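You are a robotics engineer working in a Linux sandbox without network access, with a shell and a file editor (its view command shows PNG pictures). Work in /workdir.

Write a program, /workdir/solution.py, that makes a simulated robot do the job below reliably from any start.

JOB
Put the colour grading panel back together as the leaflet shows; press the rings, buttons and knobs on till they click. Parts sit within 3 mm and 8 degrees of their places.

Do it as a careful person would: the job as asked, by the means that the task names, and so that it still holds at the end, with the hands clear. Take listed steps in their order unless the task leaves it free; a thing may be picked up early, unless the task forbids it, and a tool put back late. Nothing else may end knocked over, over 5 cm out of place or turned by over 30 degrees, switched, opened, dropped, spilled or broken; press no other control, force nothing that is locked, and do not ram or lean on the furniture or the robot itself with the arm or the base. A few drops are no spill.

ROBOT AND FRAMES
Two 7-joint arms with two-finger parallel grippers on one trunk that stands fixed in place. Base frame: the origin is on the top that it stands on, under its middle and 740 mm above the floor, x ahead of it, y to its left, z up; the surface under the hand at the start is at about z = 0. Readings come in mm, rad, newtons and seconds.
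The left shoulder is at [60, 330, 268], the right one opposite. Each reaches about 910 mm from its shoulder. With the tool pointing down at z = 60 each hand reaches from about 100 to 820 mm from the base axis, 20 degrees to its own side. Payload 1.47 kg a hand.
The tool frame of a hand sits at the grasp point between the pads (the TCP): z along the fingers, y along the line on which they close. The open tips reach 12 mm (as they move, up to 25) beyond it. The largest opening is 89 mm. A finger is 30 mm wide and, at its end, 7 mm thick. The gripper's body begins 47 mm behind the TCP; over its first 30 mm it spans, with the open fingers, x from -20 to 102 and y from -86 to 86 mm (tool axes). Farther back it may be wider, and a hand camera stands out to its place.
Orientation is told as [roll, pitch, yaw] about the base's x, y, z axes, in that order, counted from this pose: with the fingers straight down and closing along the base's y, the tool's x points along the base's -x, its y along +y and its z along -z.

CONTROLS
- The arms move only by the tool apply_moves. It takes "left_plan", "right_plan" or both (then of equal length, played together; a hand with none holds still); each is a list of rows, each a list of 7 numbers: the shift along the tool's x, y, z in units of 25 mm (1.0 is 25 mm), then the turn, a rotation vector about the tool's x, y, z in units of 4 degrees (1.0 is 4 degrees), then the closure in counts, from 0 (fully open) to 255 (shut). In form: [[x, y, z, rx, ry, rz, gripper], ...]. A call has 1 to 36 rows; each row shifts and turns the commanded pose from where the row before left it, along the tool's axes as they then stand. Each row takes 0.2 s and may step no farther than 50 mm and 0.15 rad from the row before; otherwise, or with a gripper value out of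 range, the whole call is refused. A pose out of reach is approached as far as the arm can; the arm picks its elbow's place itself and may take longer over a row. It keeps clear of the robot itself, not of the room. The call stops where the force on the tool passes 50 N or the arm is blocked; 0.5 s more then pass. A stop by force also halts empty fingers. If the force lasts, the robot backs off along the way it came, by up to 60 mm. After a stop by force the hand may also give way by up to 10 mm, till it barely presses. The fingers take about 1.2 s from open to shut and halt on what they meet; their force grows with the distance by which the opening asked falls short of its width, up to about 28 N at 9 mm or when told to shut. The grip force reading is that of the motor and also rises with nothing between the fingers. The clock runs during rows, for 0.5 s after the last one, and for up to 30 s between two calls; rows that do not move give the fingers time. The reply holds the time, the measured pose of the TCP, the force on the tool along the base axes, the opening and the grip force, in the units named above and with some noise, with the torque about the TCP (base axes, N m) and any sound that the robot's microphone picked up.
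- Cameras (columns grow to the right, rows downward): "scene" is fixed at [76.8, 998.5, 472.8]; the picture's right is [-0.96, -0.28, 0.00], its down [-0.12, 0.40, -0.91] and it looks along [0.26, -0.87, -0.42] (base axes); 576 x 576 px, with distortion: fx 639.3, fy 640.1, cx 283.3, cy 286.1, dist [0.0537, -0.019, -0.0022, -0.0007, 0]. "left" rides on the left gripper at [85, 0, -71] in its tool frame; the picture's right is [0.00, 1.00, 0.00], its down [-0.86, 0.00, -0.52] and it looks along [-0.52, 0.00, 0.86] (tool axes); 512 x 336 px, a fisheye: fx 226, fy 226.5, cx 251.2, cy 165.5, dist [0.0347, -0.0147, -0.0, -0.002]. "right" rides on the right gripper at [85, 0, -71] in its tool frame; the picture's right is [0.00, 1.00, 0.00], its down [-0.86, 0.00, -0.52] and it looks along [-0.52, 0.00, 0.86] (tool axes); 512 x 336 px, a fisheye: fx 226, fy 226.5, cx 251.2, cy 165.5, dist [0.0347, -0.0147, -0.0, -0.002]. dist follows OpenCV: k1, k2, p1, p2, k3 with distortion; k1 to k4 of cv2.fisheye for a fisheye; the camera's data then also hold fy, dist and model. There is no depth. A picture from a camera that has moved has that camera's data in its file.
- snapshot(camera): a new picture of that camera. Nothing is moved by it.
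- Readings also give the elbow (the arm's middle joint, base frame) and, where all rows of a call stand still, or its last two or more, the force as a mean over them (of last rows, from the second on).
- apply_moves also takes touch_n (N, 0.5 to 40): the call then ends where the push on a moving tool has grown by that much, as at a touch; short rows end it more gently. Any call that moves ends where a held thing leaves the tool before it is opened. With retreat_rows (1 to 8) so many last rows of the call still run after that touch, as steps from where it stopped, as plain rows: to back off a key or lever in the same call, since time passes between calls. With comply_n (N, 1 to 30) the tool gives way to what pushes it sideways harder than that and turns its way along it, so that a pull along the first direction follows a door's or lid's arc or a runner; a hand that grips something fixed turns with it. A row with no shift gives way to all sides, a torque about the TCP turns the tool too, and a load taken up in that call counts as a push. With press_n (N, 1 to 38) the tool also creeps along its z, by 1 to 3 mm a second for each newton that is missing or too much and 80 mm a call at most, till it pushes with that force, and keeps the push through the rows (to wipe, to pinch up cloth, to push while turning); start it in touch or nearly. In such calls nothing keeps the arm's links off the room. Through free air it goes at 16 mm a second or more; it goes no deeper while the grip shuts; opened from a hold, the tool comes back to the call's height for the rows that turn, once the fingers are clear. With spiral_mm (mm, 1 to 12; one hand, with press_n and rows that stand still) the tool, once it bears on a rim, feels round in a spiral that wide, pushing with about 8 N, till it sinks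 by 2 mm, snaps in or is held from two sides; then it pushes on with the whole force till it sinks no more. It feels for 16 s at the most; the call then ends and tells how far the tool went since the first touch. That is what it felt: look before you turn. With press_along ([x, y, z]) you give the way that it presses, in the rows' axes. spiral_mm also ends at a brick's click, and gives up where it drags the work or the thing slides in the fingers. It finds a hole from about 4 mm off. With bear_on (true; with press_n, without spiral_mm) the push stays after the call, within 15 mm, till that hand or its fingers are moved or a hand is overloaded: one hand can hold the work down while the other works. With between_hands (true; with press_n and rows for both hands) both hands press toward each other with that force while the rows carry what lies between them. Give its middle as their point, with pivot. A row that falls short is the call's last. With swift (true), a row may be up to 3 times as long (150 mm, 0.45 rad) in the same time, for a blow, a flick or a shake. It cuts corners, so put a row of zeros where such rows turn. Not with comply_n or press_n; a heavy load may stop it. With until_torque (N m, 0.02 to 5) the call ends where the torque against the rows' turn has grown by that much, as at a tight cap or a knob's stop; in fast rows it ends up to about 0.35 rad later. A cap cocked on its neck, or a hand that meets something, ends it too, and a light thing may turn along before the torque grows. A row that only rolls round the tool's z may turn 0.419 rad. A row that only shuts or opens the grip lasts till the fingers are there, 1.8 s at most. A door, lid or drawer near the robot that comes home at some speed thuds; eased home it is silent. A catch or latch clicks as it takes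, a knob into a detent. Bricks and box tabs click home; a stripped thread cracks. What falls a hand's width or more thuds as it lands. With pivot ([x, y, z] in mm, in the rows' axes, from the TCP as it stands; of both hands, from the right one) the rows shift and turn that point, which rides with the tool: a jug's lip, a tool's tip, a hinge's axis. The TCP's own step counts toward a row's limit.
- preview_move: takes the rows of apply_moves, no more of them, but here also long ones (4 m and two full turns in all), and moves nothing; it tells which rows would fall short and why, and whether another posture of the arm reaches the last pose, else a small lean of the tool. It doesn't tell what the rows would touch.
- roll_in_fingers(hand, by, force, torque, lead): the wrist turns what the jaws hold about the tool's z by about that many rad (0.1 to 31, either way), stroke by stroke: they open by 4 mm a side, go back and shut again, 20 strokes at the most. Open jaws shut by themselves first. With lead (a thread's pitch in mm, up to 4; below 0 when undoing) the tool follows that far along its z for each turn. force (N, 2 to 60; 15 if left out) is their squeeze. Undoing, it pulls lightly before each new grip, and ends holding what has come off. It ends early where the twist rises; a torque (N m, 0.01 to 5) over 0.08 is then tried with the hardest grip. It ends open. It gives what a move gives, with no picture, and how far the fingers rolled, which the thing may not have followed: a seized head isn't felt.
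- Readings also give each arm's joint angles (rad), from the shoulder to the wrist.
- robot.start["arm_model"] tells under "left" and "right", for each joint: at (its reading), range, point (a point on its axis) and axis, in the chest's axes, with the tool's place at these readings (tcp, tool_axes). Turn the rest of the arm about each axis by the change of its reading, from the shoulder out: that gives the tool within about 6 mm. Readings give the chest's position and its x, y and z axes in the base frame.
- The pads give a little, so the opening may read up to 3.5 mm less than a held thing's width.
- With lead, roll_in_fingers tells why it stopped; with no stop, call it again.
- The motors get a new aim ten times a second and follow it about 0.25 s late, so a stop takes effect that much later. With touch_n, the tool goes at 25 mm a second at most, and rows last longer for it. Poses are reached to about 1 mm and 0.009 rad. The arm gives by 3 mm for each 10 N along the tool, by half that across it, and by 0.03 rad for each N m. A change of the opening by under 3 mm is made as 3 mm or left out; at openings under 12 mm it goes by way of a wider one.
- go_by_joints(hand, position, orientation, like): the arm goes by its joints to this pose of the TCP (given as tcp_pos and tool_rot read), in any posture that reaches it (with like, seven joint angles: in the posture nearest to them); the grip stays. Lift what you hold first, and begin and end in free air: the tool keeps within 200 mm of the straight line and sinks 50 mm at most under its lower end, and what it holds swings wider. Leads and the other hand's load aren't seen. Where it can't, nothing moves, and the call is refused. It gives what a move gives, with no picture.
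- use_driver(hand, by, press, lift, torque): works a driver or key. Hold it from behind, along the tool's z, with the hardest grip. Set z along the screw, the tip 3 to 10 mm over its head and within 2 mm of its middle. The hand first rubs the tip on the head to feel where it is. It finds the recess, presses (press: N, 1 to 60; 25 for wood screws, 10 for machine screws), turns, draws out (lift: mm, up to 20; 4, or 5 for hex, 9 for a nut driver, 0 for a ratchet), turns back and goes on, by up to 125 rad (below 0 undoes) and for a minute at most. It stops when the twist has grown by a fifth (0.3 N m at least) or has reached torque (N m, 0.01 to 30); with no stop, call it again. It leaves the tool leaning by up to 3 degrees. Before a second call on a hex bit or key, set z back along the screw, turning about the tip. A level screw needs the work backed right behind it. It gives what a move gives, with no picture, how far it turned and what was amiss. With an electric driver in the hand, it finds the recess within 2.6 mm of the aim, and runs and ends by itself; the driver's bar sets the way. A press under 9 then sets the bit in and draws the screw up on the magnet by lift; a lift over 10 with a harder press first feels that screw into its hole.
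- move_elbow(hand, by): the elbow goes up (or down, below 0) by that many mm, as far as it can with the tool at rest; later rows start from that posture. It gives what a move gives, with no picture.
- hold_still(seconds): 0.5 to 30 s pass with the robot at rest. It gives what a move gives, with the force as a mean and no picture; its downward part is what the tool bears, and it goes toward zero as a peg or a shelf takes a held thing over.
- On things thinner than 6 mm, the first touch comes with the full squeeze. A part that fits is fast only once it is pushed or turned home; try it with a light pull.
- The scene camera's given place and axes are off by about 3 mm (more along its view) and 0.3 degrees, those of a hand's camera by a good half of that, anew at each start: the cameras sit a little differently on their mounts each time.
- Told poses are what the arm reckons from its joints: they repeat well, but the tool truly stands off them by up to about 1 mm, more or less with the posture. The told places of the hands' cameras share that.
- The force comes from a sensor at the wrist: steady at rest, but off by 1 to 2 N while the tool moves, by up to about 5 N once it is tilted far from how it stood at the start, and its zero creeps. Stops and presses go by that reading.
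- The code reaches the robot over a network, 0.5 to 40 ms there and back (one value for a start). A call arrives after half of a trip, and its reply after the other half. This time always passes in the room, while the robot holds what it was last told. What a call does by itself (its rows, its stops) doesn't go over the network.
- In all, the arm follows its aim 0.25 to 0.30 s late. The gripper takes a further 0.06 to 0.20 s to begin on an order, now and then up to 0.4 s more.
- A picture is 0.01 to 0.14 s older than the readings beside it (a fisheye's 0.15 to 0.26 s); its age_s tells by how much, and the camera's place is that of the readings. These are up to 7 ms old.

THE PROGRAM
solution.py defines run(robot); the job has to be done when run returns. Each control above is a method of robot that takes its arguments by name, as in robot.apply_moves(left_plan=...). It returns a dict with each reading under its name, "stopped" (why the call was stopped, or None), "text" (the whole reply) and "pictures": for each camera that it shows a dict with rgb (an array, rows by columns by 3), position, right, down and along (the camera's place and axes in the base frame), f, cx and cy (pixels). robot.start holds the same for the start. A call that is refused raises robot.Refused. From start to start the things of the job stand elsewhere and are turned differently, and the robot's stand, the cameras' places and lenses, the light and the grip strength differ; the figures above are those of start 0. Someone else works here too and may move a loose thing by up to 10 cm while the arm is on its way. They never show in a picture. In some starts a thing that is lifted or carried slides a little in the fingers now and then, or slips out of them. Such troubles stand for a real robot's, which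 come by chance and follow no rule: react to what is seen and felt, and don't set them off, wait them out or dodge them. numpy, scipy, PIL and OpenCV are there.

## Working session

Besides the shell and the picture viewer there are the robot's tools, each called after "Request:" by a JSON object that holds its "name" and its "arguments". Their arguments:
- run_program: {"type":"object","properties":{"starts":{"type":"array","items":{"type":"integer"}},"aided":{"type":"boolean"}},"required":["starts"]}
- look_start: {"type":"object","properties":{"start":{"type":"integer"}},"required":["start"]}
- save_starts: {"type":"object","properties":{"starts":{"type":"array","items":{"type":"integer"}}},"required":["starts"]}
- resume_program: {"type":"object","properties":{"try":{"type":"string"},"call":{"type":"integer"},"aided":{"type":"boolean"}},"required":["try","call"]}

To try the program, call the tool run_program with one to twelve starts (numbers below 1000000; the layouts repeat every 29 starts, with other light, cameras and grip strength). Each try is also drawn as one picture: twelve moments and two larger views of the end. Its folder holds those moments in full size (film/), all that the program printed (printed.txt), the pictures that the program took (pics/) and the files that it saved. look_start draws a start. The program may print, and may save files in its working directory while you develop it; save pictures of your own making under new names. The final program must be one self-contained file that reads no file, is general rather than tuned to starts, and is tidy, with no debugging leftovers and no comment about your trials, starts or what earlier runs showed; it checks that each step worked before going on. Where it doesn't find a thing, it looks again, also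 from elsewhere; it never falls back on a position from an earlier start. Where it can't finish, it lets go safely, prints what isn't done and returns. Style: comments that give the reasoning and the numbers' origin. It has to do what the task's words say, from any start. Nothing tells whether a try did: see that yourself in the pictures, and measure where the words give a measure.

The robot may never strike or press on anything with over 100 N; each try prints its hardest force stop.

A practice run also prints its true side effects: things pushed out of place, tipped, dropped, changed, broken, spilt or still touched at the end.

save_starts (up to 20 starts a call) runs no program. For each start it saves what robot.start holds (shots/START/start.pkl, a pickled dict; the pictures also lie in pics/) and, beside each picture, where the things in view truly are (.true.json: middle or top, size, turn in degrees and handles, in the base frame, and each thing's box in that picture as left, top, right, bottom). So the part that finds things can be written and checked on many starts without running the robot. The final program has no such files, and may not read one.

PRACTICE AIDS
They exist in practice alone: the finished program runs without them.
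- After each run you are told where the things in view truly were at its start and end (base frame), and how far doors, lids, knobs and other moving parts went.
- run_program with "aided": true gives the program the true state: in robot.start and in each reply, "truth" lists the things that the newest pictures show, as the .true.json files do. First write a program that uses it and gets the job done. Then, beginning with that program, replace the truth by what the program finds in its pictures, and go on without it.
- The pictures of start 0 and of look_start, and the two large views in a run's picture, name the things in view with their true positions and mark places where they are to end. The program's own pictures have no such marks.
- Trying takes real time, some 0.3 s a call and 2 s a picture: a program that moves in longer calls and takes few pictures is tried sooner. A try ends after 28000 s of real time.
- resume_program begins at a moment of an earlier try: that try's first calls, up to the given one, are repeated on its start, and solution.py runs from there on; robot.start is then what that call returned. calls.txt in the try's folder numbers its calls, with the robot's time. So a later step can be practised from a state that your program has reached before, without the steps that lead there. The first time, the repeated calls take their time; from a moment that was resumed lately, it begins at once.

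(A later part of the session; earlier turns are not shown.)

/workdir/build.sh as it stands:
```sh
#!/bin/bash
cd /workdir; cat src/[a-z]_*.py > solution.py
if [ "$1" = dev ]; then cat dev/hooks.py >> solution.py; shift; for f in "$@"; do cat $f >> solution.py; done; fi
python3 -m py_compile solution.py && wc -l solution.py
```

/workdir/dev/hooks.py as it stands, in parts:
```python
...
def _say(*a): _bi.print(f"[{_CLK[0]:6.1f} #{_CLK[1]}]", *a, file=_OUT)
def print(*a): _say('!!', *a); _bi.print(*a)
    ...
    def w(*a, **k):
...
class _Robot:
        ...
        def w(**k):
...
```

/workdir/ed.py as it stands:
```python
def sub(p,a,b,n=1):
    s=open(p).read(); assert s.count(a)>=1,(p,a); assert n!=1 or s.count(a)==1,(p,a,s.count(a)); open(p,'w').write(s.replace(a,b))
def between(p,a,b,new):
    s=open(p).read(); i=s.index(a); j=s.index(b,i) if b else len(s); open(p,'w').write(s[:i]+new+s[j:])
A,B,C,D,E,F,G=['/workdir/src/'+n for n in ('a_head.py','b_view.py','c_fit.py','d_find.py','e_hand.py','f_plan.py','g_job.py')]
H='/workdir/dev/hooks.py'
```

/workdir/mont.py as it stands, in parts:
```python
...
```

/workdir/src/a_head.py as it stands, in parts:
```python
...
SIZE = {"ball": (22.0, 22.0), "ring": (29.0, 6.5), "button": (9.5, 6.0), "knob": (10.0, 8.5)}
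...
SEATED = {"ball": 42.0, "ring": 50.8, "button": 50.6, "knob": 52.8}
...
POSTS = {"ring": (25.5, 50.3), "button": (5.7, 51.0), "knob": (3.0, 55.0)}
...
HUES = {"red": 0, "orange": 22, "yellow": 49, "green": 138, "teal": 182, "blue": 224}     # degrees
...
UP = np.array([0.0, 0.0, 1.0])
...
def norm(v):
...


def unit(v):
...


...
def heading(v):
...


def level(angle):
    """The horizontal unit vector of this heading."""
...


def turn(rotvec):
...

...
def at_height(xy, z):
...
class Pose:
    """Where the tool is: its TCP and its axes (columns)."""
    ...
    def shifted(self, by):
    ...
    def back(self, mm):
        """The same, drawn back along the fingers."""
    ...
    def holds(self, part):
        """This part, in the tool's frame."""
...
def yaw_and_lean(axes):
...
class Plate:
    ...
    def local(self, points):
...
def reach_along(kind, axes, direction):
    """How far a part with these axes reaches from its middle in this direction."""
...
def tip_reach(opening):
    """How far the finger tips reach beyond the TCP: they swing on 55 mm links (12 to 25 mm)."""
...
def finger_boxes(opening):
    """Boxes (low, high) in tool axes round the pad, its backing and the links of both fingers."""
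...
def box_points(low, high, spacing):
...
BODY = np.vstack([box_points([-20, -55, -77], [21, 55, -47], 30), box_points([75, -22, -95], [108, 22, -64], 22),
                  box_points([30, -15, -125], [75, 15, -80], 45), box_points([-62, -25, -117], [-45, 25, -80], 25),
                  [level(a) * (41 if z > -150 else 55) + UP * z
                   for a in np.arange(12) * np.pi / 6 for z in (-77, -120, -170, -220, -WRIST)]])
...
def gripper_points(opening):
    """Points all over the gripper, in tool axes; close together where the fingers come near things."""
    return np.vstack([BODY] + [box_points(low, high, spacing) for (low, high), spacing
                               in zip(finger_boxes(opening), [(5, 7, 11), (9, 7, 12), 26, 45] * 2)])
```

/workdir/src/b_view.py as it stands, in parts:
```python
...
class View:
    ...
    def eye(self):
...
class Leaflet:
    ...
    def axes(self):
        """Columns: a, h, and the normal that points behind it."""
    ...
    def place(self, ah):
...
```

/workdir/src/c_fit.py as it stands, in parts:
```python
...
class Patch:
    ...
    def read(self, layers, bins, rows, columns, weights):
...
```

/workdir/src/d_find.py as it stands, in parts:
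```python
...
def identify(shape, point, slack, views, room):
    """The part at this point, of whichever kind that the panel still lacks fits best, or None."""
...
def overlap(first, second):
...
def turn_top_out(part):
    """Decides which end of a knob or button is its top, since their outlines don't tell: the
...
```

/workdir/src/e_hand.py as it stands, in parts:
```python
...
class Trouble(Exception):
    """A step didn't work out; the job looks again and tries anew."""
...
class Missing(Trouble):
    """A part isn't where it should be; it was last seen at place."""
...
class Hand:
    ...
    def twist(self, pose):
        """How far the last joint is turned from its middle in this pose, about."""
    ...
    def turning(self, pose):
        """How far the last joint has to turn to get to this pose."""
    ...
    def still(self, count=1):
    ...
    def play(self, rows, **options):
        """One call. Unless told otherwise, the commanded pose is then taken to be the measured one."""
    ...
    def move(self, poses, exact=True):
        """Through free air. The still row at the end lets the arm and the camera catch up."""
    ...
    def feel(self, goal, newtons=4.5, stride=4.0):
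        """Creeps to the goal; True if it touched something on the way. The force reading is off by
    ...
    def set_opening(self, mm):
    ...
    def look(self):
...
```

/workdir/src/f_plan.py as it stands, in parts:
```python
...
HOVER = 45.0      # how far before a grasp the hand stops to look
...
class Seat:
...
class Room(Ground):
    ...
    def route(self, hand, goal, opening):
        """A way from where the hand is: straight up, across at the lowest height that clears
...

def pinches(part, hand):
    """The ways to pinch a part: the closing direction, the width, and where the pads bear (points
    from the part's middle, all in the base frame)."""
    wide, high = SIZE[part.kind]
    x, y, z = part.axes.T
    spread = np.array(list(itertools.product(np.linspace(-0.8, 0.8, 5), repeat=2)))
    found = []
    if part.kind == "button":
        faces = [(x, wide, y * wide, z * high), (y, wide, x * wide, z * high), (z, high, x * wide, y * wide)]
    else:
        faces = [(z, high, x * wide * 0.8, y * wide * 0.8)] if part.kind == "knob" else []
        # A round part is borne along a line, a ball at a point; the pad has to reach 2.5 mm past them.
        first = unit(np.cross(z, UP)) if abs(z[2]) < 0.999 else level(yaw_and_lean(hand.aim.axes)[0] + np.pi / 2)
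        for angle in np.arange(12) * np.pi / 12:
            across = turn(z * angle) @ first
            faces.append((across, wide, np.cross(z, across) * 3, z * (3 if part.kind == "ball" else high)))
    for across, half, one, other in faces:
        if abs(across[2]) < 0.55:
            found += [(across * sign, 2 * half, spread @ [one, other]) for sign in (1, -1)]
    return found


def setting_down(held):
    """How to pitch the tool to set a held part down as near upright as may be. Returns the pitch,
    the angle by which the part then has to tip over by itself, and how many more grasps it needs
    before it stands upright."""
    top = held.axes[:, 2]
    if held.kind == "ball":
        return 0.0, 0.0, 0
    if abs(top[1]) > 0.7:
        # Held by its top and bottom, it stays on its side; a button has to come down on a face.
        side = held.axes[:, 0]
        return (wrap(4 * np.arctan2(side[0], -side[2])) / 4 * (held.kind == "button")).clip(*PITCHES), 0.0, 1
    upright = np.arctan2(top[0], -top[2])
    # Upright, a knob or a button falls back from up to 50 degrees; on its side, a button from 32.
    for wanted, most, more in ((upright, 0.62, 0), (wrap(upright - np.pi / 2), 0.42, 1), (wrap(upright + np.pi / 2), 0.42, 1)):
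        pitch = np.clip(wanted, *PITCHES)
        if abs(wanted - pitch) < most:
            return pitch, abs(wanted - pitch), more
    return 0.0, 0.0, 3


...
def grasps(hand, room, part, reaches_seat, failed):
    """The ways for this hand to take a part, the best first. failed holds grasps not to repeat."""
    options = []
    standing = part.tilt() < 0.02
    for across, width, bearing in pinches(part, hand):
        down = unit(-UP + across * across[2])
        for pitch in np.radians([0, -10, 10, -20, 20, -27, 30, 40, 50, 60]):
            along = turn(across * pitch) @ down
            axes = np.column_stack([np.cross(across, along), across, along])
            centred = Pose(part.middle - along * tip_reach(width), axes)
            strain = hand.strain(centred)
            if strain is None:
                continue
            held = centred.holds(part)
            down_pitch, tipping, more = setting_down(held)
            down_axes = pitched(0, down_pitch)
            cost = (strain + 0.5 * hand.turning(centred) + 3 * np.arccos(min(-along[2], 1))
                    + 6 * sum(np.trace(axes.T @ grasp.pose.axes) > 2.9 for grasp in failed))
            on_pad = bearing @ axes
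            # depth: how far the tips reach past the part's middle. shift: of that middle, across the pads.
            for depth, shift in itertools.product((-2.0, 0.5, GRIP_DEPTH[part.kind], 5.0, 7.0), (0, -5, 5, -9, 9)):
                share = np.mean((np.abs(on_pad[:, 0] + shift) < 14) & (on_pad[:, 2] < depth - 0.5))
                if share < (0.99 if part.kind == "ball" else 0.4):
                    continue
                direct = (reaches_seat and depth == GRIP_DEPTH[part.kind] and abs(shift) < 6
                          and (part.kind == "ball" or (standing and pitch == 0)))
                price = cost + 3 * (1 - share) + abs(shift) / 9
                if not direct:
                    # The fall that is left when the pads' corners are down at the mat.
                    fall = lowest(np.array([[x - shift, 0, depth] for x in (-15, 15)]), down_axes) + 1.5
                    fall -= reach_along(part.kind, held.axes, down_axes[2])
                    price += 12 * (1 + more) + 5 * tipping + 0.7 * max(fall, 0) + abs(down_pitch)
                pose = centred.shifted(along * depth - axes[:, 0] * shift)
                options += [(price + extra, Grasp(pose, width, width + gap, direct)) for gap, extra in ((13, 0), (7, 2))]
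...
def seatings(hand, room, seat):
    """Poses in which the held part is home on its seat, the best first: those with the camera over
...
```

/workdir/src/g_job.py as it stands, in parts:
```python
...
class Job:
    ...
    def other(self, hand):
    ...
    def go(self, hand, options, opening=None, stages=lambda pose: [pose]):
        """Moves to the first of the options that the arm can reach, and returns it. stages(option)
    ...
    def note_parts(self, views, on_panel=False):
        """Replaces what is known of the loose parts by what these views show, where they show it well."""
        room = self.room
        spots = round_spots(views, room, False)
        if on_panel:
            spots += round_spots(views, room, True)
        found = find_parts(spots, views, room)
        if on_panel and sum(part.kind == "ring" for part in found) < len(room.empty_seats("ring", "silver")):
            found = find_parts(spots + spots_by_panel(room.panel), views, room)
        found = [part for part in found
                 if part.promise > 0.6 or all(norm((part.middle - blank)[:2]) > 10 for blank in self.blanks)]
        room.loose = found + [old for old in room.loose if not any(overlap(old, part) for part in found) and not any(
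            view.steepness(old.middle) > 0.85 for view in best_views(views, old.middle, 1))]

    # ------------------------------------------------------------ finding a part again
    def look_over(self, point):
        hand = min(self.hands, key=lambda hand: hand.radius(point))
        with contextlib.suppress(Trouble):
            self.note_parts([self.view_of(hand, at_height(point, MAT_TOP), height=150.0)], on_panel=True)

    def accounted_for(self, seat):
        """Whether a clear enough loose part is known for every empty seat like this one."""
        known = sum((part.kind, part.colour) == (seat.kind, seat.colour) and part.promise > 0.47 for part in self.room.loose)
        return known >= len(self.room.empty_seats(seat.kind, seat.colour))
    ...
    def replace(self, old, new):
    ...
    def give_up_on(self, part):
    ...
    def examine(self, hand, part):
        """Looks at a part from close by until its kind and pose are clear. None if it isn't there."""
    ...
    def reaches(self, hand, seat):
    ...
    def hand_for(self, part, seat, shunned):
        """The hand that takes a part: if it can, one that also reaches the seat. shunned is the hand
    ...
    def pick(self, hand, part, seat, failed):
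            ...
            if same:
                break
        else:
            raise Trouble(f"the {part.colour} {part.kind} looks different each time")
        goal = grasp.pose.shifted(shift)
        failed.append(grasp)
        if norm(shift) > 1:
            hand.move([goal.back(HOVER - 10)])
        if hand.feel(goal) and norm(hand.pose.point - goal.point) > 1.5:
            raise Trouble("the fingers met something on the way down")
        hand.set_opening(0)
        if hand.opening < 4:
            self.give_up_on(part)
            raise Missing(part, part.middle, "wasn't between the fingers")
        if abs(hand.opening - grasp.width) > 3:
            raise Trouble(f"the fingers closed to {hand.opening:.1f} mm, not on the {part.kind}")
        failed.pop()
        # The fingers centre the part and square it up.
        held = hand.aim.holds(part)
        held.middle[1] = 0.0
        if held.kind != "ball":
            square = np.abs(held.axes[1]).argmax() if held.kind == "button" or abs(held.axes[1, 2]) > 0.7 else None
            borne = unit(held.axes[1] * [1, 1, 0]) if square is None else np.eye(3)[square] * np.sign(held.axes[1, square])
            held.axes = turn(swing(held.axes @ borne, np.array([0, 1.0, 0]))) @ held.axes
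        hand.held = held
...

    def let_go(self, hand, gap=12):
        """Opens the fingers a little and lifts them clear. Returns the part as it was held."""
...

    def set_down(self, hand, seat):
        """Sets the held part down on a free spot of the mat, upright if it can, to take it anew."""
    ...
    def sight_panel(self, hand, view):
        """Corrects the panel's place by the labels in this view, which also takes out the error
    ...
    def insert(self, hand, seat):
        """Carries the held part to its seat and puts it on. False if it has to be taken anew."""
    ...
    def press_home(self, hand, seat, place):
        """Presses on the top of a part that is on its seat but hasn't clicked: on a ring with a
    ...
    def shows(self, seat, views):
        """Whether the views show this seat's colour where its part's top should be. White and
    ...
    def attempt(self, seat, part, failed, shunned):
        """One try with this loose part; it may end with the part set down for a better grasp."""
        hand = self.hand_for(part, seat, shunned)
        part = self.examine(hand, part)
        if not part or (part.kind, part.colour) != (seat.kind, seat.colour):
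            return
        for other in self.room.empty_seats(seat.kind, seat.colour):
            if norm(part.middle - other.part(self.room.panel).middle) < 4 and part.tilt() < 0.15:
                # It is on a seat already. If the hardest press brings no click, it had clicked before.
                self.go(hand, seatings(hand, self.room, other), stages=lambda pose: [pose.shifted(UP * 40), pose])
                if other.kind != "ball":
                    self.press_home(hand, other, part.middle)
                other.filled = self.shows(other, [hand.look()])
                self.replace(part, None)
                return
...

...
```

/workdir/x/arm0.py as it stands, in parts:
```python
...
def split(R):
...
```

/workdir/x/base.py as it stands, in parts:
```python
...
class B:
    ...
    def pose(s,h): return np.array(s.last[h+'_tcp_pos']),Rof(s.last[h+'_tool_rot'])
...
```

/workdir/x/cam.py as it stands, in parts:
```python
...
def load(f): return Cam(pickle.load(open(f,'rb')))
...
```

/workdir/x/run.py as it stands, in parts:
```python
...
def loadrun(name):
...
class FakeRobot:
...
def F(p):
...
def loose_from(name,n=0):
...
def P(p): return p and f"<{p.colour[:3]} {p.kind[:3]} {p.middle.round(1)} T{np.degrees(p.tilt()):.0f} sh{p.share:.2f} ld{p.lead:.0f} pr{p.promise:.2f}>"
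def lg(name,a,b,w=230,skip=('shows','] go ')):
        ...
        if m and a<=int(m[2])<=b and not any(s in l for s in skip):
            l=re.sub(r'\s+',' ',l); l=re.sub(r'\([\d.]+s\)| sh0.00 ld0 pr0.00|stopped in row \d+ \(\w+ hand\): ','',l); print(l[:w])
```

```bash
cd /workdir && cat > x/t30.py <<'E'
import pickle,sys,re,collections
out=pickle.load(open(f'/workdir/runs/{sys.argv[1]}/prev.pkl','rb'))
tab=collections.defaultdict(dict)
for h,pt,az,pitch,n,t in out:
    rows=[int(x) for x in re.search(r'row ([\d, ]+)',t)[1].replace(',',' ').split()] if 'short' in t else []
    c='OK' if not rows else ('ok%d'%len(rows) if n not in rows and n-1 not in rows else 'hv' if n not in rows else 'P' if 'no clear' not in t else 'l' if 'lean' in t else '--')
    tab[h,tuple(pt)].setdefault(pitch,{})[az]=c
for k,v in tab.items():
    print(k); azs=range(-90,121,15); print('     ',' '.join('%4d'%a for a in azs))
    for p in sorted(v): print('%5d'%p,' '.join('%4s'%v[p].get(a,'.') for a in azs))
ts={re.sub(r'[\d.]+','N',re.sub(r'row [\d, ]+','row ',o[-1]))[:420] for o in out}
for t in ts: print(t)
E
python3 x/t30.py 016_start17
```

```text
('right', (47, -231, 6))
       -90  -75  -60  -45  -30  -15    0   15   30   45   60   75   90  105  120
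  -27    .    .    .    .    .    .    .   --   --   --   OK   OK   OK   OK   OK
  -20    .    .    .    .    .    .    .    .    .   --   OK   OK   OK   OK   OK
   20    .    .    .    .    .    .    .    .    .   --    .    .    .    .    .
   30    .    .    .    .    .    .    .   --   --   --   --   --   --   --   --
   40    .    .    .    .    .    .    .   --   --   --   OK   OK   OK    P    P
   50    .    .    .    .    .    .   --   --   --   OK   OK   OK    P   --    P
   60    .    .    .    .    .    .   --   --   --   OK   OK   OK   --   --    P
('right', (91, -371, 9))
       -90  -75  -60  -45  -30  -15    0   15   30   45   60   75   90  105  120
   60    .    .   --    .    .    .    .    .    .    .    .    .    .    .    .
('right', (183, -334, 6))
       -90  -75  -60  -45  -30  -15    0   15   30   45   60   75   90  105  120
  -27   --   --   --   OK   OK   OK   OK   OK   OK   OK   --   --   --    .    .
  -20    .   --   --   OK   OK   OK   OK   OK   OK   OK   --   --    .    .    .
   20    .   --   --   OK   --   --   --   --   --   OK   --   --    .    .    .
   30   --   --   OK   OK   OK   OK   OK   OK   OK   OK   --   --   --    .    .
   40   --   --   OK   OK   OK   OK   OK   OK   OK   OK   OK   --   --   --    .
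   50   --   --   OK   OK   OK   OK   OK   OK   OK   OK   OK   --   --   --   --
   60   --   OK   OK   OK   OK   OK   OK   OK   OK   OK   OK   --   --   --   --
('left', (47, -231, 6))
       -90  -75  -60  -45  -30  -15    0   15   30   45   60   75   90  105  120
  -27    .    .    .    .    .    .    .  ok5  ok5  ok4  ok2  ok2 ok20 ok19 ok17
  -20    .    .    .    .    .    .    .    .    .  ok6  ok5  ok5 ok20 ok18 ok16
   20    .    .    .    .    .    .    .    .    .  ok5    .    .    .    .    .
   30    .    .    .    .    .    .    .  ok7  ok6  ok5  ok5  ok4  ok3  ok3  ok4
   40    .    .    .    .    .    .    .   --   --   --    P    P    P    P    P
   50    .    .    .    .    .    .   --   --   --    P    P    P   --   --   --
   60    .    .    .    .    .    .   --   --   --   OK   OK   OK   --   --   --
('left', (183, -334, 6))
       -90  -75  -60  -45  -30  -15    0   15   30   45   60   75   90  105  120
  -27  ok3  ok3  ok3  ok3  ok3  ok2   OK   OK   OK   OK   --   --  ok2    .    .
  -20    .  ok2  ok2  ok2  ok2  ok1   OK   OK   OK   OK   --   --    .    .    .
   20    .  ok9  ok8  ok6   --   --   --   --   --   OK   --   --    .    .    .
   30   -- ok13 ok12 ok10  ok8  ok5   OK   OK   OK   OK   --   --   --    .    .
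   40   --   --   --   --   --   --   --   OK   OK   OK   OK   --   --   --    .
   50   --   --   --   --   --   --   --   OK   OK   OK   OK   --   --   --   --
   60   --   --   --   --   --   --   --   OK   OK   OK   OK   --   --   --   --
every row is in reach
right hand would fall short: row (row : the arm would meet the robot's body; short by N mm and N rad; no clear posture reaches the last pose from here; it does with the tool turned by [N, -N, N] rad about the base axes)
right hand would fall short: row (row : the arm would meet the robot's body; short by N mm and N rad; no clear posture reaches the last pose from here; it does with the tool turned by [-N, N, N] rad about the base axes)
right hand would fall short: row (row : the arm would meet the robot's body; short by N mm and N rad; no clear posture reaches the last pose from here)
left hand would fall short: row (row : the arm is stretched; short by N mm and N rad; another posture of the arm reaches the last pose)
left hand would fall short: row (row : the arm would meet the robot's body; short by N mm and N rad; no clear posture reaches the last pose from here; it does with the tool turned by [-N, N, N] rad about the base axes)
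right hand would fall short: row (row : the arm would meet the robot's body; short by N mm and N rad; no clear posture reaches the last pose from here; it does with the tool turned by [N, -N, -N] rad about the base axes)
left hand would fall short: row (row : the arm would meet the robot's body; short by N mm and N rad; no clear posture reaches the last pose from here; it does with the tool turned by [-N, N, -N] rad about the base axes)
left hand would fall short: row (row : the arm would meet the other arm; short by N mm and N rad; no clear posture reaches the last pose from here; it does with the tool turned by [-N, -N, N] rad about the base axes)
left hand would fall short: row (row : the arm is stretched; short by N mm and N rad; no clear posture reaches the last pose from here)
left hand would fall short: row (row : the arm would meet the other arm; short by N mm and N rad; no clear posture reaches the last pose from here; it does with the tool turned by [N, -N, N] rad about the base axes)
left hand would fall short: row (row : the arm would meet the robot's body; short by N mm and N rad; no clear posture reaches the last pose from here; it does with the tool turned by [-N, -N, N] rad about the base axes)
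right hand would fall short: row (row : the arm would meet the robot's body; short by N mm and N rad; another posture of the arm reaches the last pose)
left hand would fall short: row (row : the arm is stretched; short by N mm and N rad; no clear posture reaches the last pose from here; it does with the tool turned by [-N, -N, N] rad about the base axes)
left hand would fall short: row (row : the arm would meet the other arm; short by N mm and N rad; no clear posture reaches the last pose from here; it does with the tool turned by [-N, N, N] rad about the base axes)
right hand would fall short: row (row : joint N, N at its end (N is at the shoulder); short by N mm and N rad; another posture of the arm reaches the last pose)
left hand would fall short: row (row : the arm would meet the other arm; short by N mm and N rad; another posture of the arm reaches the last pose)
left hand would fall short: row (row : the arm would meet the other arm; short by N mm and N rad; no clear posture reaches the last pose from here)
right hand would fall short: row (row : the arm would meet the robot's body; short by N mm and N rad; no clear posture reaches the last pose from here; it does with the tool turned by [-N, N, -N] rad about the base axes)
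left hand would fall short: row (row : the arm would meet the other arm; short by N mm and N rad; no clear posture reaches the last pose from here; it does with the tool turned by [-N, N, -N] rad about the base axes)
right hand would fall short: row (row : the arm would meet the robot's body; short by N mm and N rad; no clear posture reaches the last pose from here; it does with the tool turned by [N, N, -N] rad about the base axes)
left hand would fall short: row (row : the arm is stretched; short by N mm and N rad; no clear posture reaches the last pose from here; it does with the tool turned by [-N, N, N] rad about the base axes)
left hand would fall short: row (row : the arm would meet the robot's body; short by N mm and N rad; no clear posture reaches the last pose from here; it does with the tool turned by [N, N, -N] rad about the base axes)
right hand would fall short: row (row : the arm would meet the robot's body; short by N mm and N rad; no clear posture reaches the last pose from here; it does with the tool turned by [-N, -N, N] rad about the base axes)
left hand would fall short: row (row : the arm would meet the robot's body; short by N mm and N rad; no clear posture reaches the last pose from here)
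```

```bash
cd /workdir && python3 - <<'E'
exec(open('ed.py').read())
sub(A,'''    """Points all over the gripper, in tool axes; close together where the fingers come near things."""
    return np.vstack([BODY] + [box_points(low, high, spacing) for (low, high), spacing
                               in zip(finger_boxes(opening), [(5, 7, 11), (9, 7, 12), 26, 45] * 2)])
''','''    """Points all over the gripper, in tool axes. Along the fingers' edges they are only 2 mm apart,
    or the mat's rim could come between them."""
    spacings = [[(5, 7, 11), (30, 7, 2)], [(9, 7, 12), (18, 7, 3)], [26], [45]] * 2
    return np.vstack([BODY] + [box_points(*box, spacing) for box, some in zip(finger_boxes(opening), spacings)
                               for spacing in some])
''')
between(F,'def pinches(part, hand):','def setting_down','''def pinches(part, hand):
    """The ways to pinch a part: the closing direction, the width, where the pads bear (points from
    the part's middle, all in the base frame), and whether they meet it askew, on its edges."""
    wide, high = SIZE[part.kind]
    x, y, z = part.axes.T
    spread = np.array(list(itertools.product(np.linspace(-0.8, 0.8, 5), repeat=2)))
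    if part.kind == "button":
        faces = [(x, y * wide, z * high), (y, x * wide, z * high), (z, x * wide, y * wide)]
    else:
        faces = [(z, x * wide * 0.8, y * wide * 0.8)] if part.kind == "knob" else []
        # A round part is borne along a line, a ball at a point; the pad has to reach 2.5 mm past them.
        first = unit(np.cross(z, UP)) if abs(z[2]) < 0.999 else level(yaw_and_lean(hand.aim.axes)[0] + np.pi / 2)
        for angle in np.arange(12) * np.pi / 12:
            across = turn(z * angle) @ first
            faces.append((across, np.cross(z, across) * 3, z * (3 if part.kind == "ball" else high)))
    faces = [face for face in faces if abs(face[0][2]) < 0.55]
    # Beside an arm's base the hand may not get square to any face. The pads hold edges too.
    edges = [(across, np.cross(UP, across) * high, UP * high) for across in map(level, np.arange(12) * np.pi / 12)
             if wide < 20 and all(abs(across @ face[0]) < 0.99 for face in faces)]
    return [(across * sign, 2 * reach_along(part.kind, part.axes, across), spread @ sides, i >= len(faces))
            for i, (across, *sides) in enumerate(faces + edges) for sign in (1, -1)]


''')
sub(F,'for across, width, bearing in pinches(part, hand):','for across, width, bearing, askew in pinches(part, hand):')
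sub(F,'''            cost = (strain + 0.5 * hand.turning(centred) + 3 * np.arccos(min(-along[2], 1))
''','''            cost = (strain + 0.5 * hand.turning(centred) + 3 * np.arccos(min(-along[2], 1)) + 7 * askew
''')
sub(F,"(part.kind == \"ball\" or (standing and pitch == 0)))","(part.kind == \"ball\" or (standing and pitch == 0 and not askew)))")
sub(G,'''        if hand.feel(goal) and norm(hand.pose.point - goal.point) > 1.5:
            raise Trouble("the fingers met something on the way down")
        hand.set_opening(0)
        if hand.opening < 4:
            self.give_up_on(part)
            raise Missing(part, part.middle, "wasn't between the fingers")
        if abs(hand.opening - grasp.width) > 3:
            raise Trouble(f"the fingers closed to {hand.opening:.1f} mm, not on the {part.kind}")
''','''        short = hand.feel(goal) * norm(hand.pose.point - goal.point)
        if short > 6:
            raise Trouble("the fingers met something on the way down")
        if short > 1.5:
            # The pads are beside the part all the same, and can take it to a better place.
            hand.move([hand.aim.back(0.5)], exact=False)
        hand.set_opening(0)
        if hand.opening < 4:
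            self.give_up_on(part)
            raise Missing(part, part.middle, "wasn't between the fingers")
        if not 2 * SIZE[part.kind][1] - 3 < hand.opening < grasp.width + 3:
            raise Trouble(f"the fingers closed to {hand.opening:.1f} mm, not on the {part.kind}")
        grasp.direct &= short < 1.5 and hand.opening > grasp.width - 3
''')
E
grep -n "failed.pop" -A3 src/g_job.py; cat > x/t31.py <<'E'
exec(open('/workdir/x/run.py').read())
for run,call,pt in (('015_start17',248,[47,-231,6]),('015_start18',294,[185,-329.6,10]),('015_start19',195,[177,-369,10])):
    V,room=loadrun(run); room.loose=loose_from(run,0)
    views=[w for w in V if call-5<=w.call<=call and norm(w.eye[:2]-pt[:2])<200]
    part=identify('small',np.array(pt,float),9,views,room); turn_top_out(part); print(P(part),part.axes.round(2)[:,0])
    room.loose=[p for p in room.loose if not overlap(p,part) and p.promise>.6]+[part]
    v=views[-1];h=Hand(FakeRobot(),'right'); h.pose=h.aim=Pose(v.tcp,v.tool); h.opening=88
    h.joints=[0]*6+[h.twist(h.pose)*h.side]; seen=[]; t=time.time()
    for g in grasps(h,room,part,True,[]):
        if any(np.trace(g.pose.axes.T@a)>2.99 for a in seen): continue
        seen.append(g.pose.axes); r=room.route(h,g.pose.back(HOVER),g.opening)
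        az=np.degrees(heading(-g.pose.axes[:2,2]))
        print('  ',F(g.pose),'az%.0f'%az,round(g.width,1),round(g.opening,1),r and len(r),'%.1fs'%(time.time()-t))
        if len(seen)>13: break
E
python3 x/t31.py
```

```text
289:        failed.pop()
290-        # The fingers centre the part and square it up.
291-        held = hand.aim.holds(part)
292-        held.middle[1] = 0.0
<whi but [  47.2 -230.9    6. ] T0 sh0.32 ld15 pr0.00> [0.7  0.72 0.  ]
   <[  42.3 -226.1   30.3] y-44 l27> az136 19.0 32.0 None 0.3s
   <[  51.9 -226.    30.3] y-134 l27> az46 19.0 32.0 24 0.6s
   <[  44.5 -228.2   30.9] y-44 l20> az136 19.0 32.0 13 0.8s
   <[  45.6 -228.1   32. ] y-60 l27> az120 23.4 36.4 None 1.1s
   <[  48.  -227.8   32. ] y-105 l27> az75 25.9 38.9 20 1.1s
   <[  56.3 -221.4   28.8] y46 l50> az46 19.0 32.0 8 1.4s
   <[  48.7 -228.1   32. ] y-120 l27> az60 23.1 36.1 22 1.4s
   <[  49.6 -228.3   30.2] y46 l30> az46 19.0 32.0 6 1.4s
   <[  47.2 -230.9   32.2] y-75 l20> az105 26.0 39.0 16 1.9s
   <[  47.2 -230.9   32.1] y-90 l20> az90 26.9 39.9 18 2.0s
   <[  47.2 -230.9   32.2] y-60 l20> az120 23.4 36.4 14 2.4s
   <[  47.1 -230.9   32.2] y-105 l20> az75 25.9 38.9 20 2.6s
   <[  37.7 -221.7   28.8] y136 l50> az136 19.0 32.0 None 3.0s
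   <[  44.4 -229.3   32. ] y-30 l27> az150 23.1 30.1 None 3.5s
<whi but [ 185.1 -329.5   10.7] T31 sh0.20 ld18 pr0.00> [ 0.92 -0.38 -0.07]
   <[ 190.2 -321.9   35.4] y69 l40> az63 19.0 32.0 11 0.2s
   <[ 188.1 -326.9   34.8] y69 l30> az60 19.0 32.0 9 0.2s
   <[ 186.8 -330.3   36.9] y68 l20> az56 19.0 32.0 8 0.3s
   <[ 187.6 -328.1   35. ] y-112 l27> az59 19.0 32.0 31 0.4s
   <[ 187.8 -327.3   33.7] y-112 l20> az56 19.0 32.0 30 0.8s
   <[ 191.  -319.4   32.1] y69 l50> az64 19.0 32.0 12 1.0s
   <[ 183.7 -330.3   32.5] y-150 l20> az30 28.7 41.7 24 2.2s
   <[ 186.  -329.    32.6] y-150 l27> az30 28.7 41.7 25 2.4s
   <[ 187.2 -327.4   33.6] y-135 l20> az45 26.1 39.1 27 2.6s
   <[ 189.2 -325.4   33.1] y-135 l27> az45 26.1 39.1 27 2.7s
   <[ 187.4 -325.6   36.6] y60 l30> az60 21.7 34.7 8 2.9s
   <[ 184.6 -330.1   35. ] y45 l20> az45 26.1 39.1 5 2.9s
   <[ 182.8 -330.1   30.6] y-165 l20> az15 29.4 42.4 22 3.0s
   <[ 187.5 -327.1   34.7] y45 l30> az45 26.1 39.1 6 3.1s
<gre but [ 176.6 -369.    10.6] T36 sh0.27 ld35 pr0.00> [-0.75 -0.29 -0.59]
   <[ 175.  -369.    32.5] y180 l20> az-0 25.9 38.9 20 1.1s
   <[ 174.6 -370.1   30.8] y-158 l20> az19 19.0 26.0 23 1.5s
   <[ 176.  -369.6   35. ] y22 l20> az19 19.0 26.0 4 2.3s
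   <[ 174.3 -368.4   30.6] y165 l20> az-15 28.6 35.6 18 3.2s
   <[ 178.8 -369.    32.5] y-0 l30> az-0 25.9 38.9 8 3.4s
   <[ 184.2 -369.    33.7] y-0 l40> az-0 25.9 38.9 9 4.6s
   <[ 176.7 -369.    30.7] y165 l27> az-15 28.6 35.6 19 4.9s
   <[ 186.1 -369.    30.4] y-0 l50> az-0 25.9 38.9 10 6.3s
   <[ 183.2 -369.    34.8] y180 l27> az-0 25.9 38.9 21 8.6s
   <[ 177.7 -369.3   30.7] y-15 l30> az-15 28.6 35.6 9 9.1s
   <[ 187.7 -369.    27.4] y-0 l60> az-0 25.9 38.9 11 9.3s
```

```bash
cd /workdir && for r in runs/013* runs/015*; do f=$r/log.txt; [ -f $f ] || f=$r/printed.txt; echo "$r: $(grep '!!' $f | grep -v 'clock\|no way\|fingers met' | sed 's/^\[ *\([0-9]*\)[^]]*\] !! /\1 /; s/[a-z]* [a-z]*: the //' | cut -c1-70 | paste -sd'|') slid:$(grep -c 'insert.*False' $f)"; done
```

```text
runs/013_start0: 810 The panel is put together. slid:0
runs/013_start18: 1000 Not done: white button slid:0
runs/013_start19: 50 The leaflet's colours can't be made out; going by the kit's usual o|1291 green button has moved|1644 Not done: orange ball, green button slid:0
runs/013_start2: 643 The panel is put together. slid:0
runs/013_start26: 821 The panel is put together. slid:0
runs/013_start3: 57 The leaflet's colours can't be made out; going by the kit's usual o|665 The panel is put together. slid:0
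runs/013_start7: 285 white button wasn't between the fingers|436 yellow button has slipped out of the fingers|475 white button is no longer where it was|496 white button is no longer where it was|518 white button is no longer where it was|539 white button is no longer where it was|558 white button is no longer where it was|580 white button is no longer where it was|601 white button is no longer where it was|622 white button is no longer where it was|643 white button is no longer where it was|690 white button is no longer where it was|711 white button is no longer where it was|731 white button is no longer where it was|752 white button is no longer where it was|774 white button is no longer where it was|796 white button is no longer where it was|817 white button is no longer where it was|839 white button is no longer where it was|861 white button is no longer where it was|900 white button is no longer where it was|922 white button is no longer where it was|941 white button is no longer where it was|962 white button is no longer where it was|982 white button is no longer where it was|1004 white button is no longer where it was|1025 white button is no longer where it was|1045 white button is no longer where it was|1066 white button is no longer where it was|1356 Not done: white button slid:0
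runs/013_start8: 287 white button is no longer where it was|436 red button is no longer where it was|594 silver knob has slipped out of the fingers|774 silver knob is no longer where it was|832 The panel is put together. slid:0
runs/015_start10: 551 silver knob has slipped out of the fingers|766 The panel is put together. slid:0
runs/015_start11: 754 The panel is put together. slid:0
runs/015_start13: 241 silver ring has slipped out of the fingers|695 The panel is put together. slid:0
runs/015_start14: 668 The panel is put together. slid:0
runs/015_start17: 951 Not done: white button slid:0
runs/015_start18: 823 left hand fell short of its goal|974 silver knob has slipped out of the fingers|1063 Not done: white button slid:0
runs/015_start19: 1045 green knob is no longer where it was|1522 Not done: green knob slid:0
runs/015_start20: 223 silver ring is no longer where it was|431 white button has slipped out of the fingers|684 The panel is put together. slid:0
runs/015_start21: 684 The panel is put together. slid:0
runs/015_start6: 493 green knob is no longer where it was|668 The panel is put together. slid:0
runs/015_start7: 514 blue knob has slipped out of the fingers|759 The panel is put together. slid:0
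runs/015_start9: 658 The panel is put together. slid:0
```

```bash
cd /workdir && for r in 013_start7 013_start8 015_start10 015_start13 015_start18 015_start20 015_start7; do f=runs/$r/log.txt; [ -f $f ] || f=runs/$r/printed.txt; echo "== $r"; grep -B5 -A12 "slipped" $f | grep "pick \|left the tool\|loose:\|examine" | sed -e 's/<seat.*//; s/stopped in row/row/; s/(right hand).*//; s/(left hand).*//; s/ sh[-0-9.]* ld[0-9]*//g' | cut -c1-200 | head -4; done; grep -n -B6 "fell short" runs/015_start18/log.txt | cut -c1-250
```

```text
== 013_start7
[ 425.4 #276] examine right <yellow button [ 351.1 -271.2   16.3] T0 pr1.50> -> <yellow button [ 350.7 -271.2   16.3] T0 pr1.50> (0.1s)
[ 433.3 #282] pick right <yellow button [ 350.7 -271.2   16.3] T0 pr1.50> 
[ 435.1 #284]   call right {} [354.1, -176.4, 113.8] F [-0.2, -0.2, -0.5] w 0.0 row 7 
[ 442.5 #289] loose: <silver knob [ 360.3 -186.5   18.8] T0 pr1.36> <yellow button [ 351.1 -221.6   16.3] T0 pr1.28> <green knob [ 257.  -265.1   18.8] T0 pr1.21> <blue knob [ 399.1 -396.8   10. ] T90
== 013_start8
[ 582.7 #375] examine right <silver knob [ 423.8 -131.2   18.8] T0 pr1.28> -> <silver knob [ 423.9 -130.9   18.8] T0 pr1.28> (0.1s)
[ 591.0 #381] pick right <silver knob [ 423.9 -130.9   18.8] T0 pr1.28> 
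[ 592.8 #383]   call right {} [420.7, -105.0, 100.9] F [0.0, -0.1, 0.4] w 0.0 row 7 
[ 602.6 #390] loose: <silver knob [ 422.7 -116.5   18.8] T0 pr1.35> <silver knob [ 350.4 -149.1   18.8] T0 pr1.27> <blue knob [ 495.2 -240.    18.8] T0 pr1.23> <red knob [ 365.7 -275.9   18.8] T0 pr1.
== 015_start10
[ 539.5 #338] examine right <silver knob [ 509.4 -115.    18.8] T0 pr1.22> -> <silver knob [ 509.2 -115.1   18.8] T0 pr1.22> (0.1s)
[ 547.8 #344] pick right <silver knob [ 509.2 -115.1   18.8] T0 pr1.22> 
[ 549.3 #346]   call right {} [481.0, -78.6, 114.9] F [0.0, -0.6, 0.1] w 0.0 row 5 
[ 557.9 #351] loose: <silver knob [ 506.3 -105.5   18.8] T0 pr1.36> <silver knob [442.7 -38.3  18.8] T0 pr1.26> <blue knob [ 337.7 -119.    18.8] T0 pr1.22> <red knob [513.6 -48.7  18.8] T0 pr0.65> <g
== 015_start13
[ 230.3 #150] examine left <silver ring [360.9 344.   16.8] T0 pr1.10> -> <silver ring [360.7 344.3  16.8] T0 pr1.10> (0.2s)
[ 238.6 #156] pick left <silver ring [360.7 344.3  16.8] T0 pr1.10> 
[ 240.0 #158]   call left {} [353.2, 299.5, 110.7] F [0.4, -0.1, 0.1] w 22.4 row 5 
[ 247.1 #163] loose: <silver ring [362.  335.   16.8] T0 pr1.45> <blue knob [ 505.1 -166.3   18.8] T0 pr1.29> <green knob [ 274.2 -231.    18.8] T0 pr1.28> <silver knob [ 423.4 -192.4   18.8] T0 pr1.2
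== 015_start18
[ 962.0 #890] examine right <silver knob [ 368.7 -230.5   18.8] T0 pr1.20> -> <silver knob [ 368.2 -230.6   18.8] T0 pr1.20> (0.3s)
[ 970.6 #896] pick right <silver knob [ 368.2 -230.6   18.8] T0 pr1.20> 
[ 972.6 #898]   call right {} [380.6, -116.5, 115.6] F [-0.9, -0.5, -0.1] w 0.0 row 8 
[ 984.8 #905] loose: <silver knob [ 378.5 -159.5   18.8] T0 pr1.33> <silver knob [ 521.7 -222.7   18.8] T0 pr1.09> <silver ring [443.2 671.4  29. ] T90 pr0.30> <silver ring [534.6 698.1   6.5] T0 pr0.
== 015_start20
[ 418.9 #271] examine right <white button [ 307.7 -327.7   16.3] T0 pr1.50> -> <white button [ 308.2 -326.9   16.3] T0 pr1.50> (0.2s)
[ 427.5 #277] pick right <white button [ 308.2 -326.9   16.3] T0 pr1.50> 
[ 429.6 #279]   call right {} [324.2, -210.6, 113.1] F [0.4, -0.5, 0.1] w 0.0 row 9 
[ 439.2 #286] loose: <white button [ 317.3 -251.5   16.3] T0 pr1.16> <green knob [ 233.2 -474.    20.3] T90 pr0.54> <silver knob [ 445.8 -279.1   18.8] T0 pr1.36> <silver knob [ 495.9 -375.4   18.8] T
== 015_start7
[ 501.9 #334] examine right <blue knob [ 399.4 -397.2   10. ] T90 pr1.08> -> <blue knob [ 399.1 -397.6   10. ] T90 pr1.08> (0.3s)
[ 510.2 #340] pick right <blue knob [ 399.1 -397.6   10. ] T90 pr1.08> 
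[ 512.8 #342]   call right {} [454.5, -336.1, 98.9] F [0.1, -0.3, -0.1] w 0.0 row 10 
[ 523.1 #351] loose: <blue knob [ 435.4 -309.5   18.8] T0 pr1.33> <silver knob [ 361.6 -187.4   18.8] T0 pr1.15> <green knob [ 258.1 -266.1   18.8] T0 pr1.02> <red knob [ 488.7 -395.2   10. ] T90 pr1.
563-[ 808.2 #781]   preview right hand would fall short: row 28, 29 (row 28: the arm would meet the robot's body; short by 23.0 mm and 0.0 rad; no clear posture reaches the last 
564-[ 808.2 #782]   preview right hand would fall short: row 5, 7 (row 5: the arm would meet the robot's body; short by 5.0 mm and 0.035 rad; no clear posture reaches the last po
565-[ 808.2 #782] !! white button: the right hand finds no way there
566-[ 818.0 #787] unwind right <[ 260. -520.  260.] y136 l0> -> None [-0.6, -0.7, -0.2, 2.6, -0.1, 1.3, 0.1] (0.0s)
567-[ 818.0 #787] recover right <seat white button -112> -> None (0.0s)
568-[ 818.0 #788]   preview left hand would fall short: row 19 (row 19: the arm would meet the other arm; short by 8.0 mm and 0.017 rad; no clear posture reaches the last pose fr
569:[ 823.2 #790] !! white button: the left hand fell short of its goal
```

```bash
cd /workdir && python3 - <<'E'
exec(open('ed.py').read())
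sub(G,'''        found = [part for part in found
                 if part.promise > 0.6 or all(norm((part.middle - blank)[:2]) > 10 for blank in self.blanks)]
''','''        sunk = self.balls_in_wells(views) if on_panel else []
        found = sunk + [part for part in found if not any(overlap(part, ball) for ball in sunk) and (
            part.promise > 0.6 or all(norm((part.middle - blank)[:2]) > 10 for blank in self.blanks))]
''')
sub(G,'''    # ------------------------------------------------------------ finding a part again
''','''    def balls_in_wells(self, views):
        """Balls that have fallen into a well. Their outline is hidden there, so their colour has to
        tell; white, which is told by brightness alone, is tried last."""
        wells = sorted((s for s in self.seats if s.kind == "ball" and not s.filled), key=lambda s: s.colour not in HUES)
        balls = []
        for well in wells:
            shown = (seat for seat in (Seat("ball", s.colour, well.uv) for s in wells) if self.shows(seat, views))
            if seat := next(shown, None):
                balls.append(seat.part(self.room.panel))
                balls[-1].promise = 1.5
        return balls

    # ------------------------------------------------------------ finding a part again
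''')
sub(G,'''    def let_go(self, hand, gap=12):''','''    def pick_from_well(self, hand, ball):
        """The collar keeps the tips 10 mm above a sunk ball's middle, where it is 39 mm wide and
        slopes by 27 degrees: the rubber pads still hold it there."""
        well = Seat("ball", ball.colour, self.room.panel.local(ball.middle))
        pose = self.go(hand, seatings(hand, self.room, well), lambda pose: 54, lambda pose: [pose.shifted(UP * 50), pose])
        self.sight_panel(hand, hand.look())
        ball = well.part(self.room.panel)
        hand.feel(Pose(at_height(ball.middle, POSTS["ring"][1] + 1.5 + tip_reach(39)), pose.axes))
        hand.set_opening(0)
        if hand.opening < 30:
            raise Missing(ball, ball.middle, "wasn't between the fingers")
        hand.held = hand.aim.holds(ball)
        hand.move([hand.aim.shifted(UP * 35)], exact=False)

    def let_go(self, hand, gap=12):''')
sub(G,'''        hand = self.hand_for(part, seat, shunned)
        part = self.examine(hand, part)
''','''        hand = self.hand_for(part, seat, shunned)
        if part.kind == "ball" and part.middle[2] == SEATED["ball"]:
            self.replace(part, None)
            if norm(part.middle - seat.part(self.room.panel).middle) < 20:
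                seat.filled = True
                return
            self.pick_from_well(hand, part)
            if not (self.reaches(hand, seat) and self.insert(hand, seat)):
                self.set_down(hand, seat)
            return
        part = self.examine(hand, part)
''')
sub(G,'''                if other.kind != "ball":
                    self.press_home(hand, other, part.middle)
''','''                self.press_home(hand, other, part.middle)
''')
E
cat > dev/slip.py <<'E'
# injected slips: every part of these kinds is let go once, somewhere on its way
import random as _rnd
_SLIP = dict(kinds=SLIP_KINDS, done=set())
_ins0 = Job.insert
def _ins(self, hand, seat):
    key = (seat.kind, seat.uv)
    if seat.kind in _SLIP['kinds'] and key not in _SLIP['done']:
        _SLIP['done'].add(key); _SLIP['armed'] = True
    return _ins0(self, hand, seat)
Job.insert = _ins
_mv0 = Hand.move
def _mv(self, poses, exact=True):
    if self.held and _SLIP.pop('armed', None):
        stride = 15 if self.held.kind == 'ball' else 28
        rows = self.rows(poses, stride)
        k = _rnd.randint(2, max(len(rows) - 3, 2)) if _rnd.random() < .7 else min(_rnd.randint(4, 9), len(rows) - 3)
        for first in range(0, max(k - 20, 0), 20): self.play(rows[first:first + 20]); done = first + 20
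        done = 0 if k <= 20 else done
        c = int((89.3 - self.opening - 14) / 0.352)
        self.play(rows[done:k] + [r[:6] + [c] for r in rows[k:k + 5]])
        _say('INJECT', self.held.colour, self.held.kind, k, len(rows), self.pose.point)
        self.play(self.still(7))
        return
    return _mv0(self, poses, exact)
Hand.move = _mv
_td0 = Job.to_do
def _td(self, kinds): return _td0(self, [k for k in kinds if k in DO_KINDS])
Job.to_do = _td
E
cat > dev/br.py <<'E'
SLIP_KINDS = DO_KINDS = ('ball', 'ring')
E
./build.sh dev dev/br.py dev/slip.py
```

```text
2298 solution.py
```

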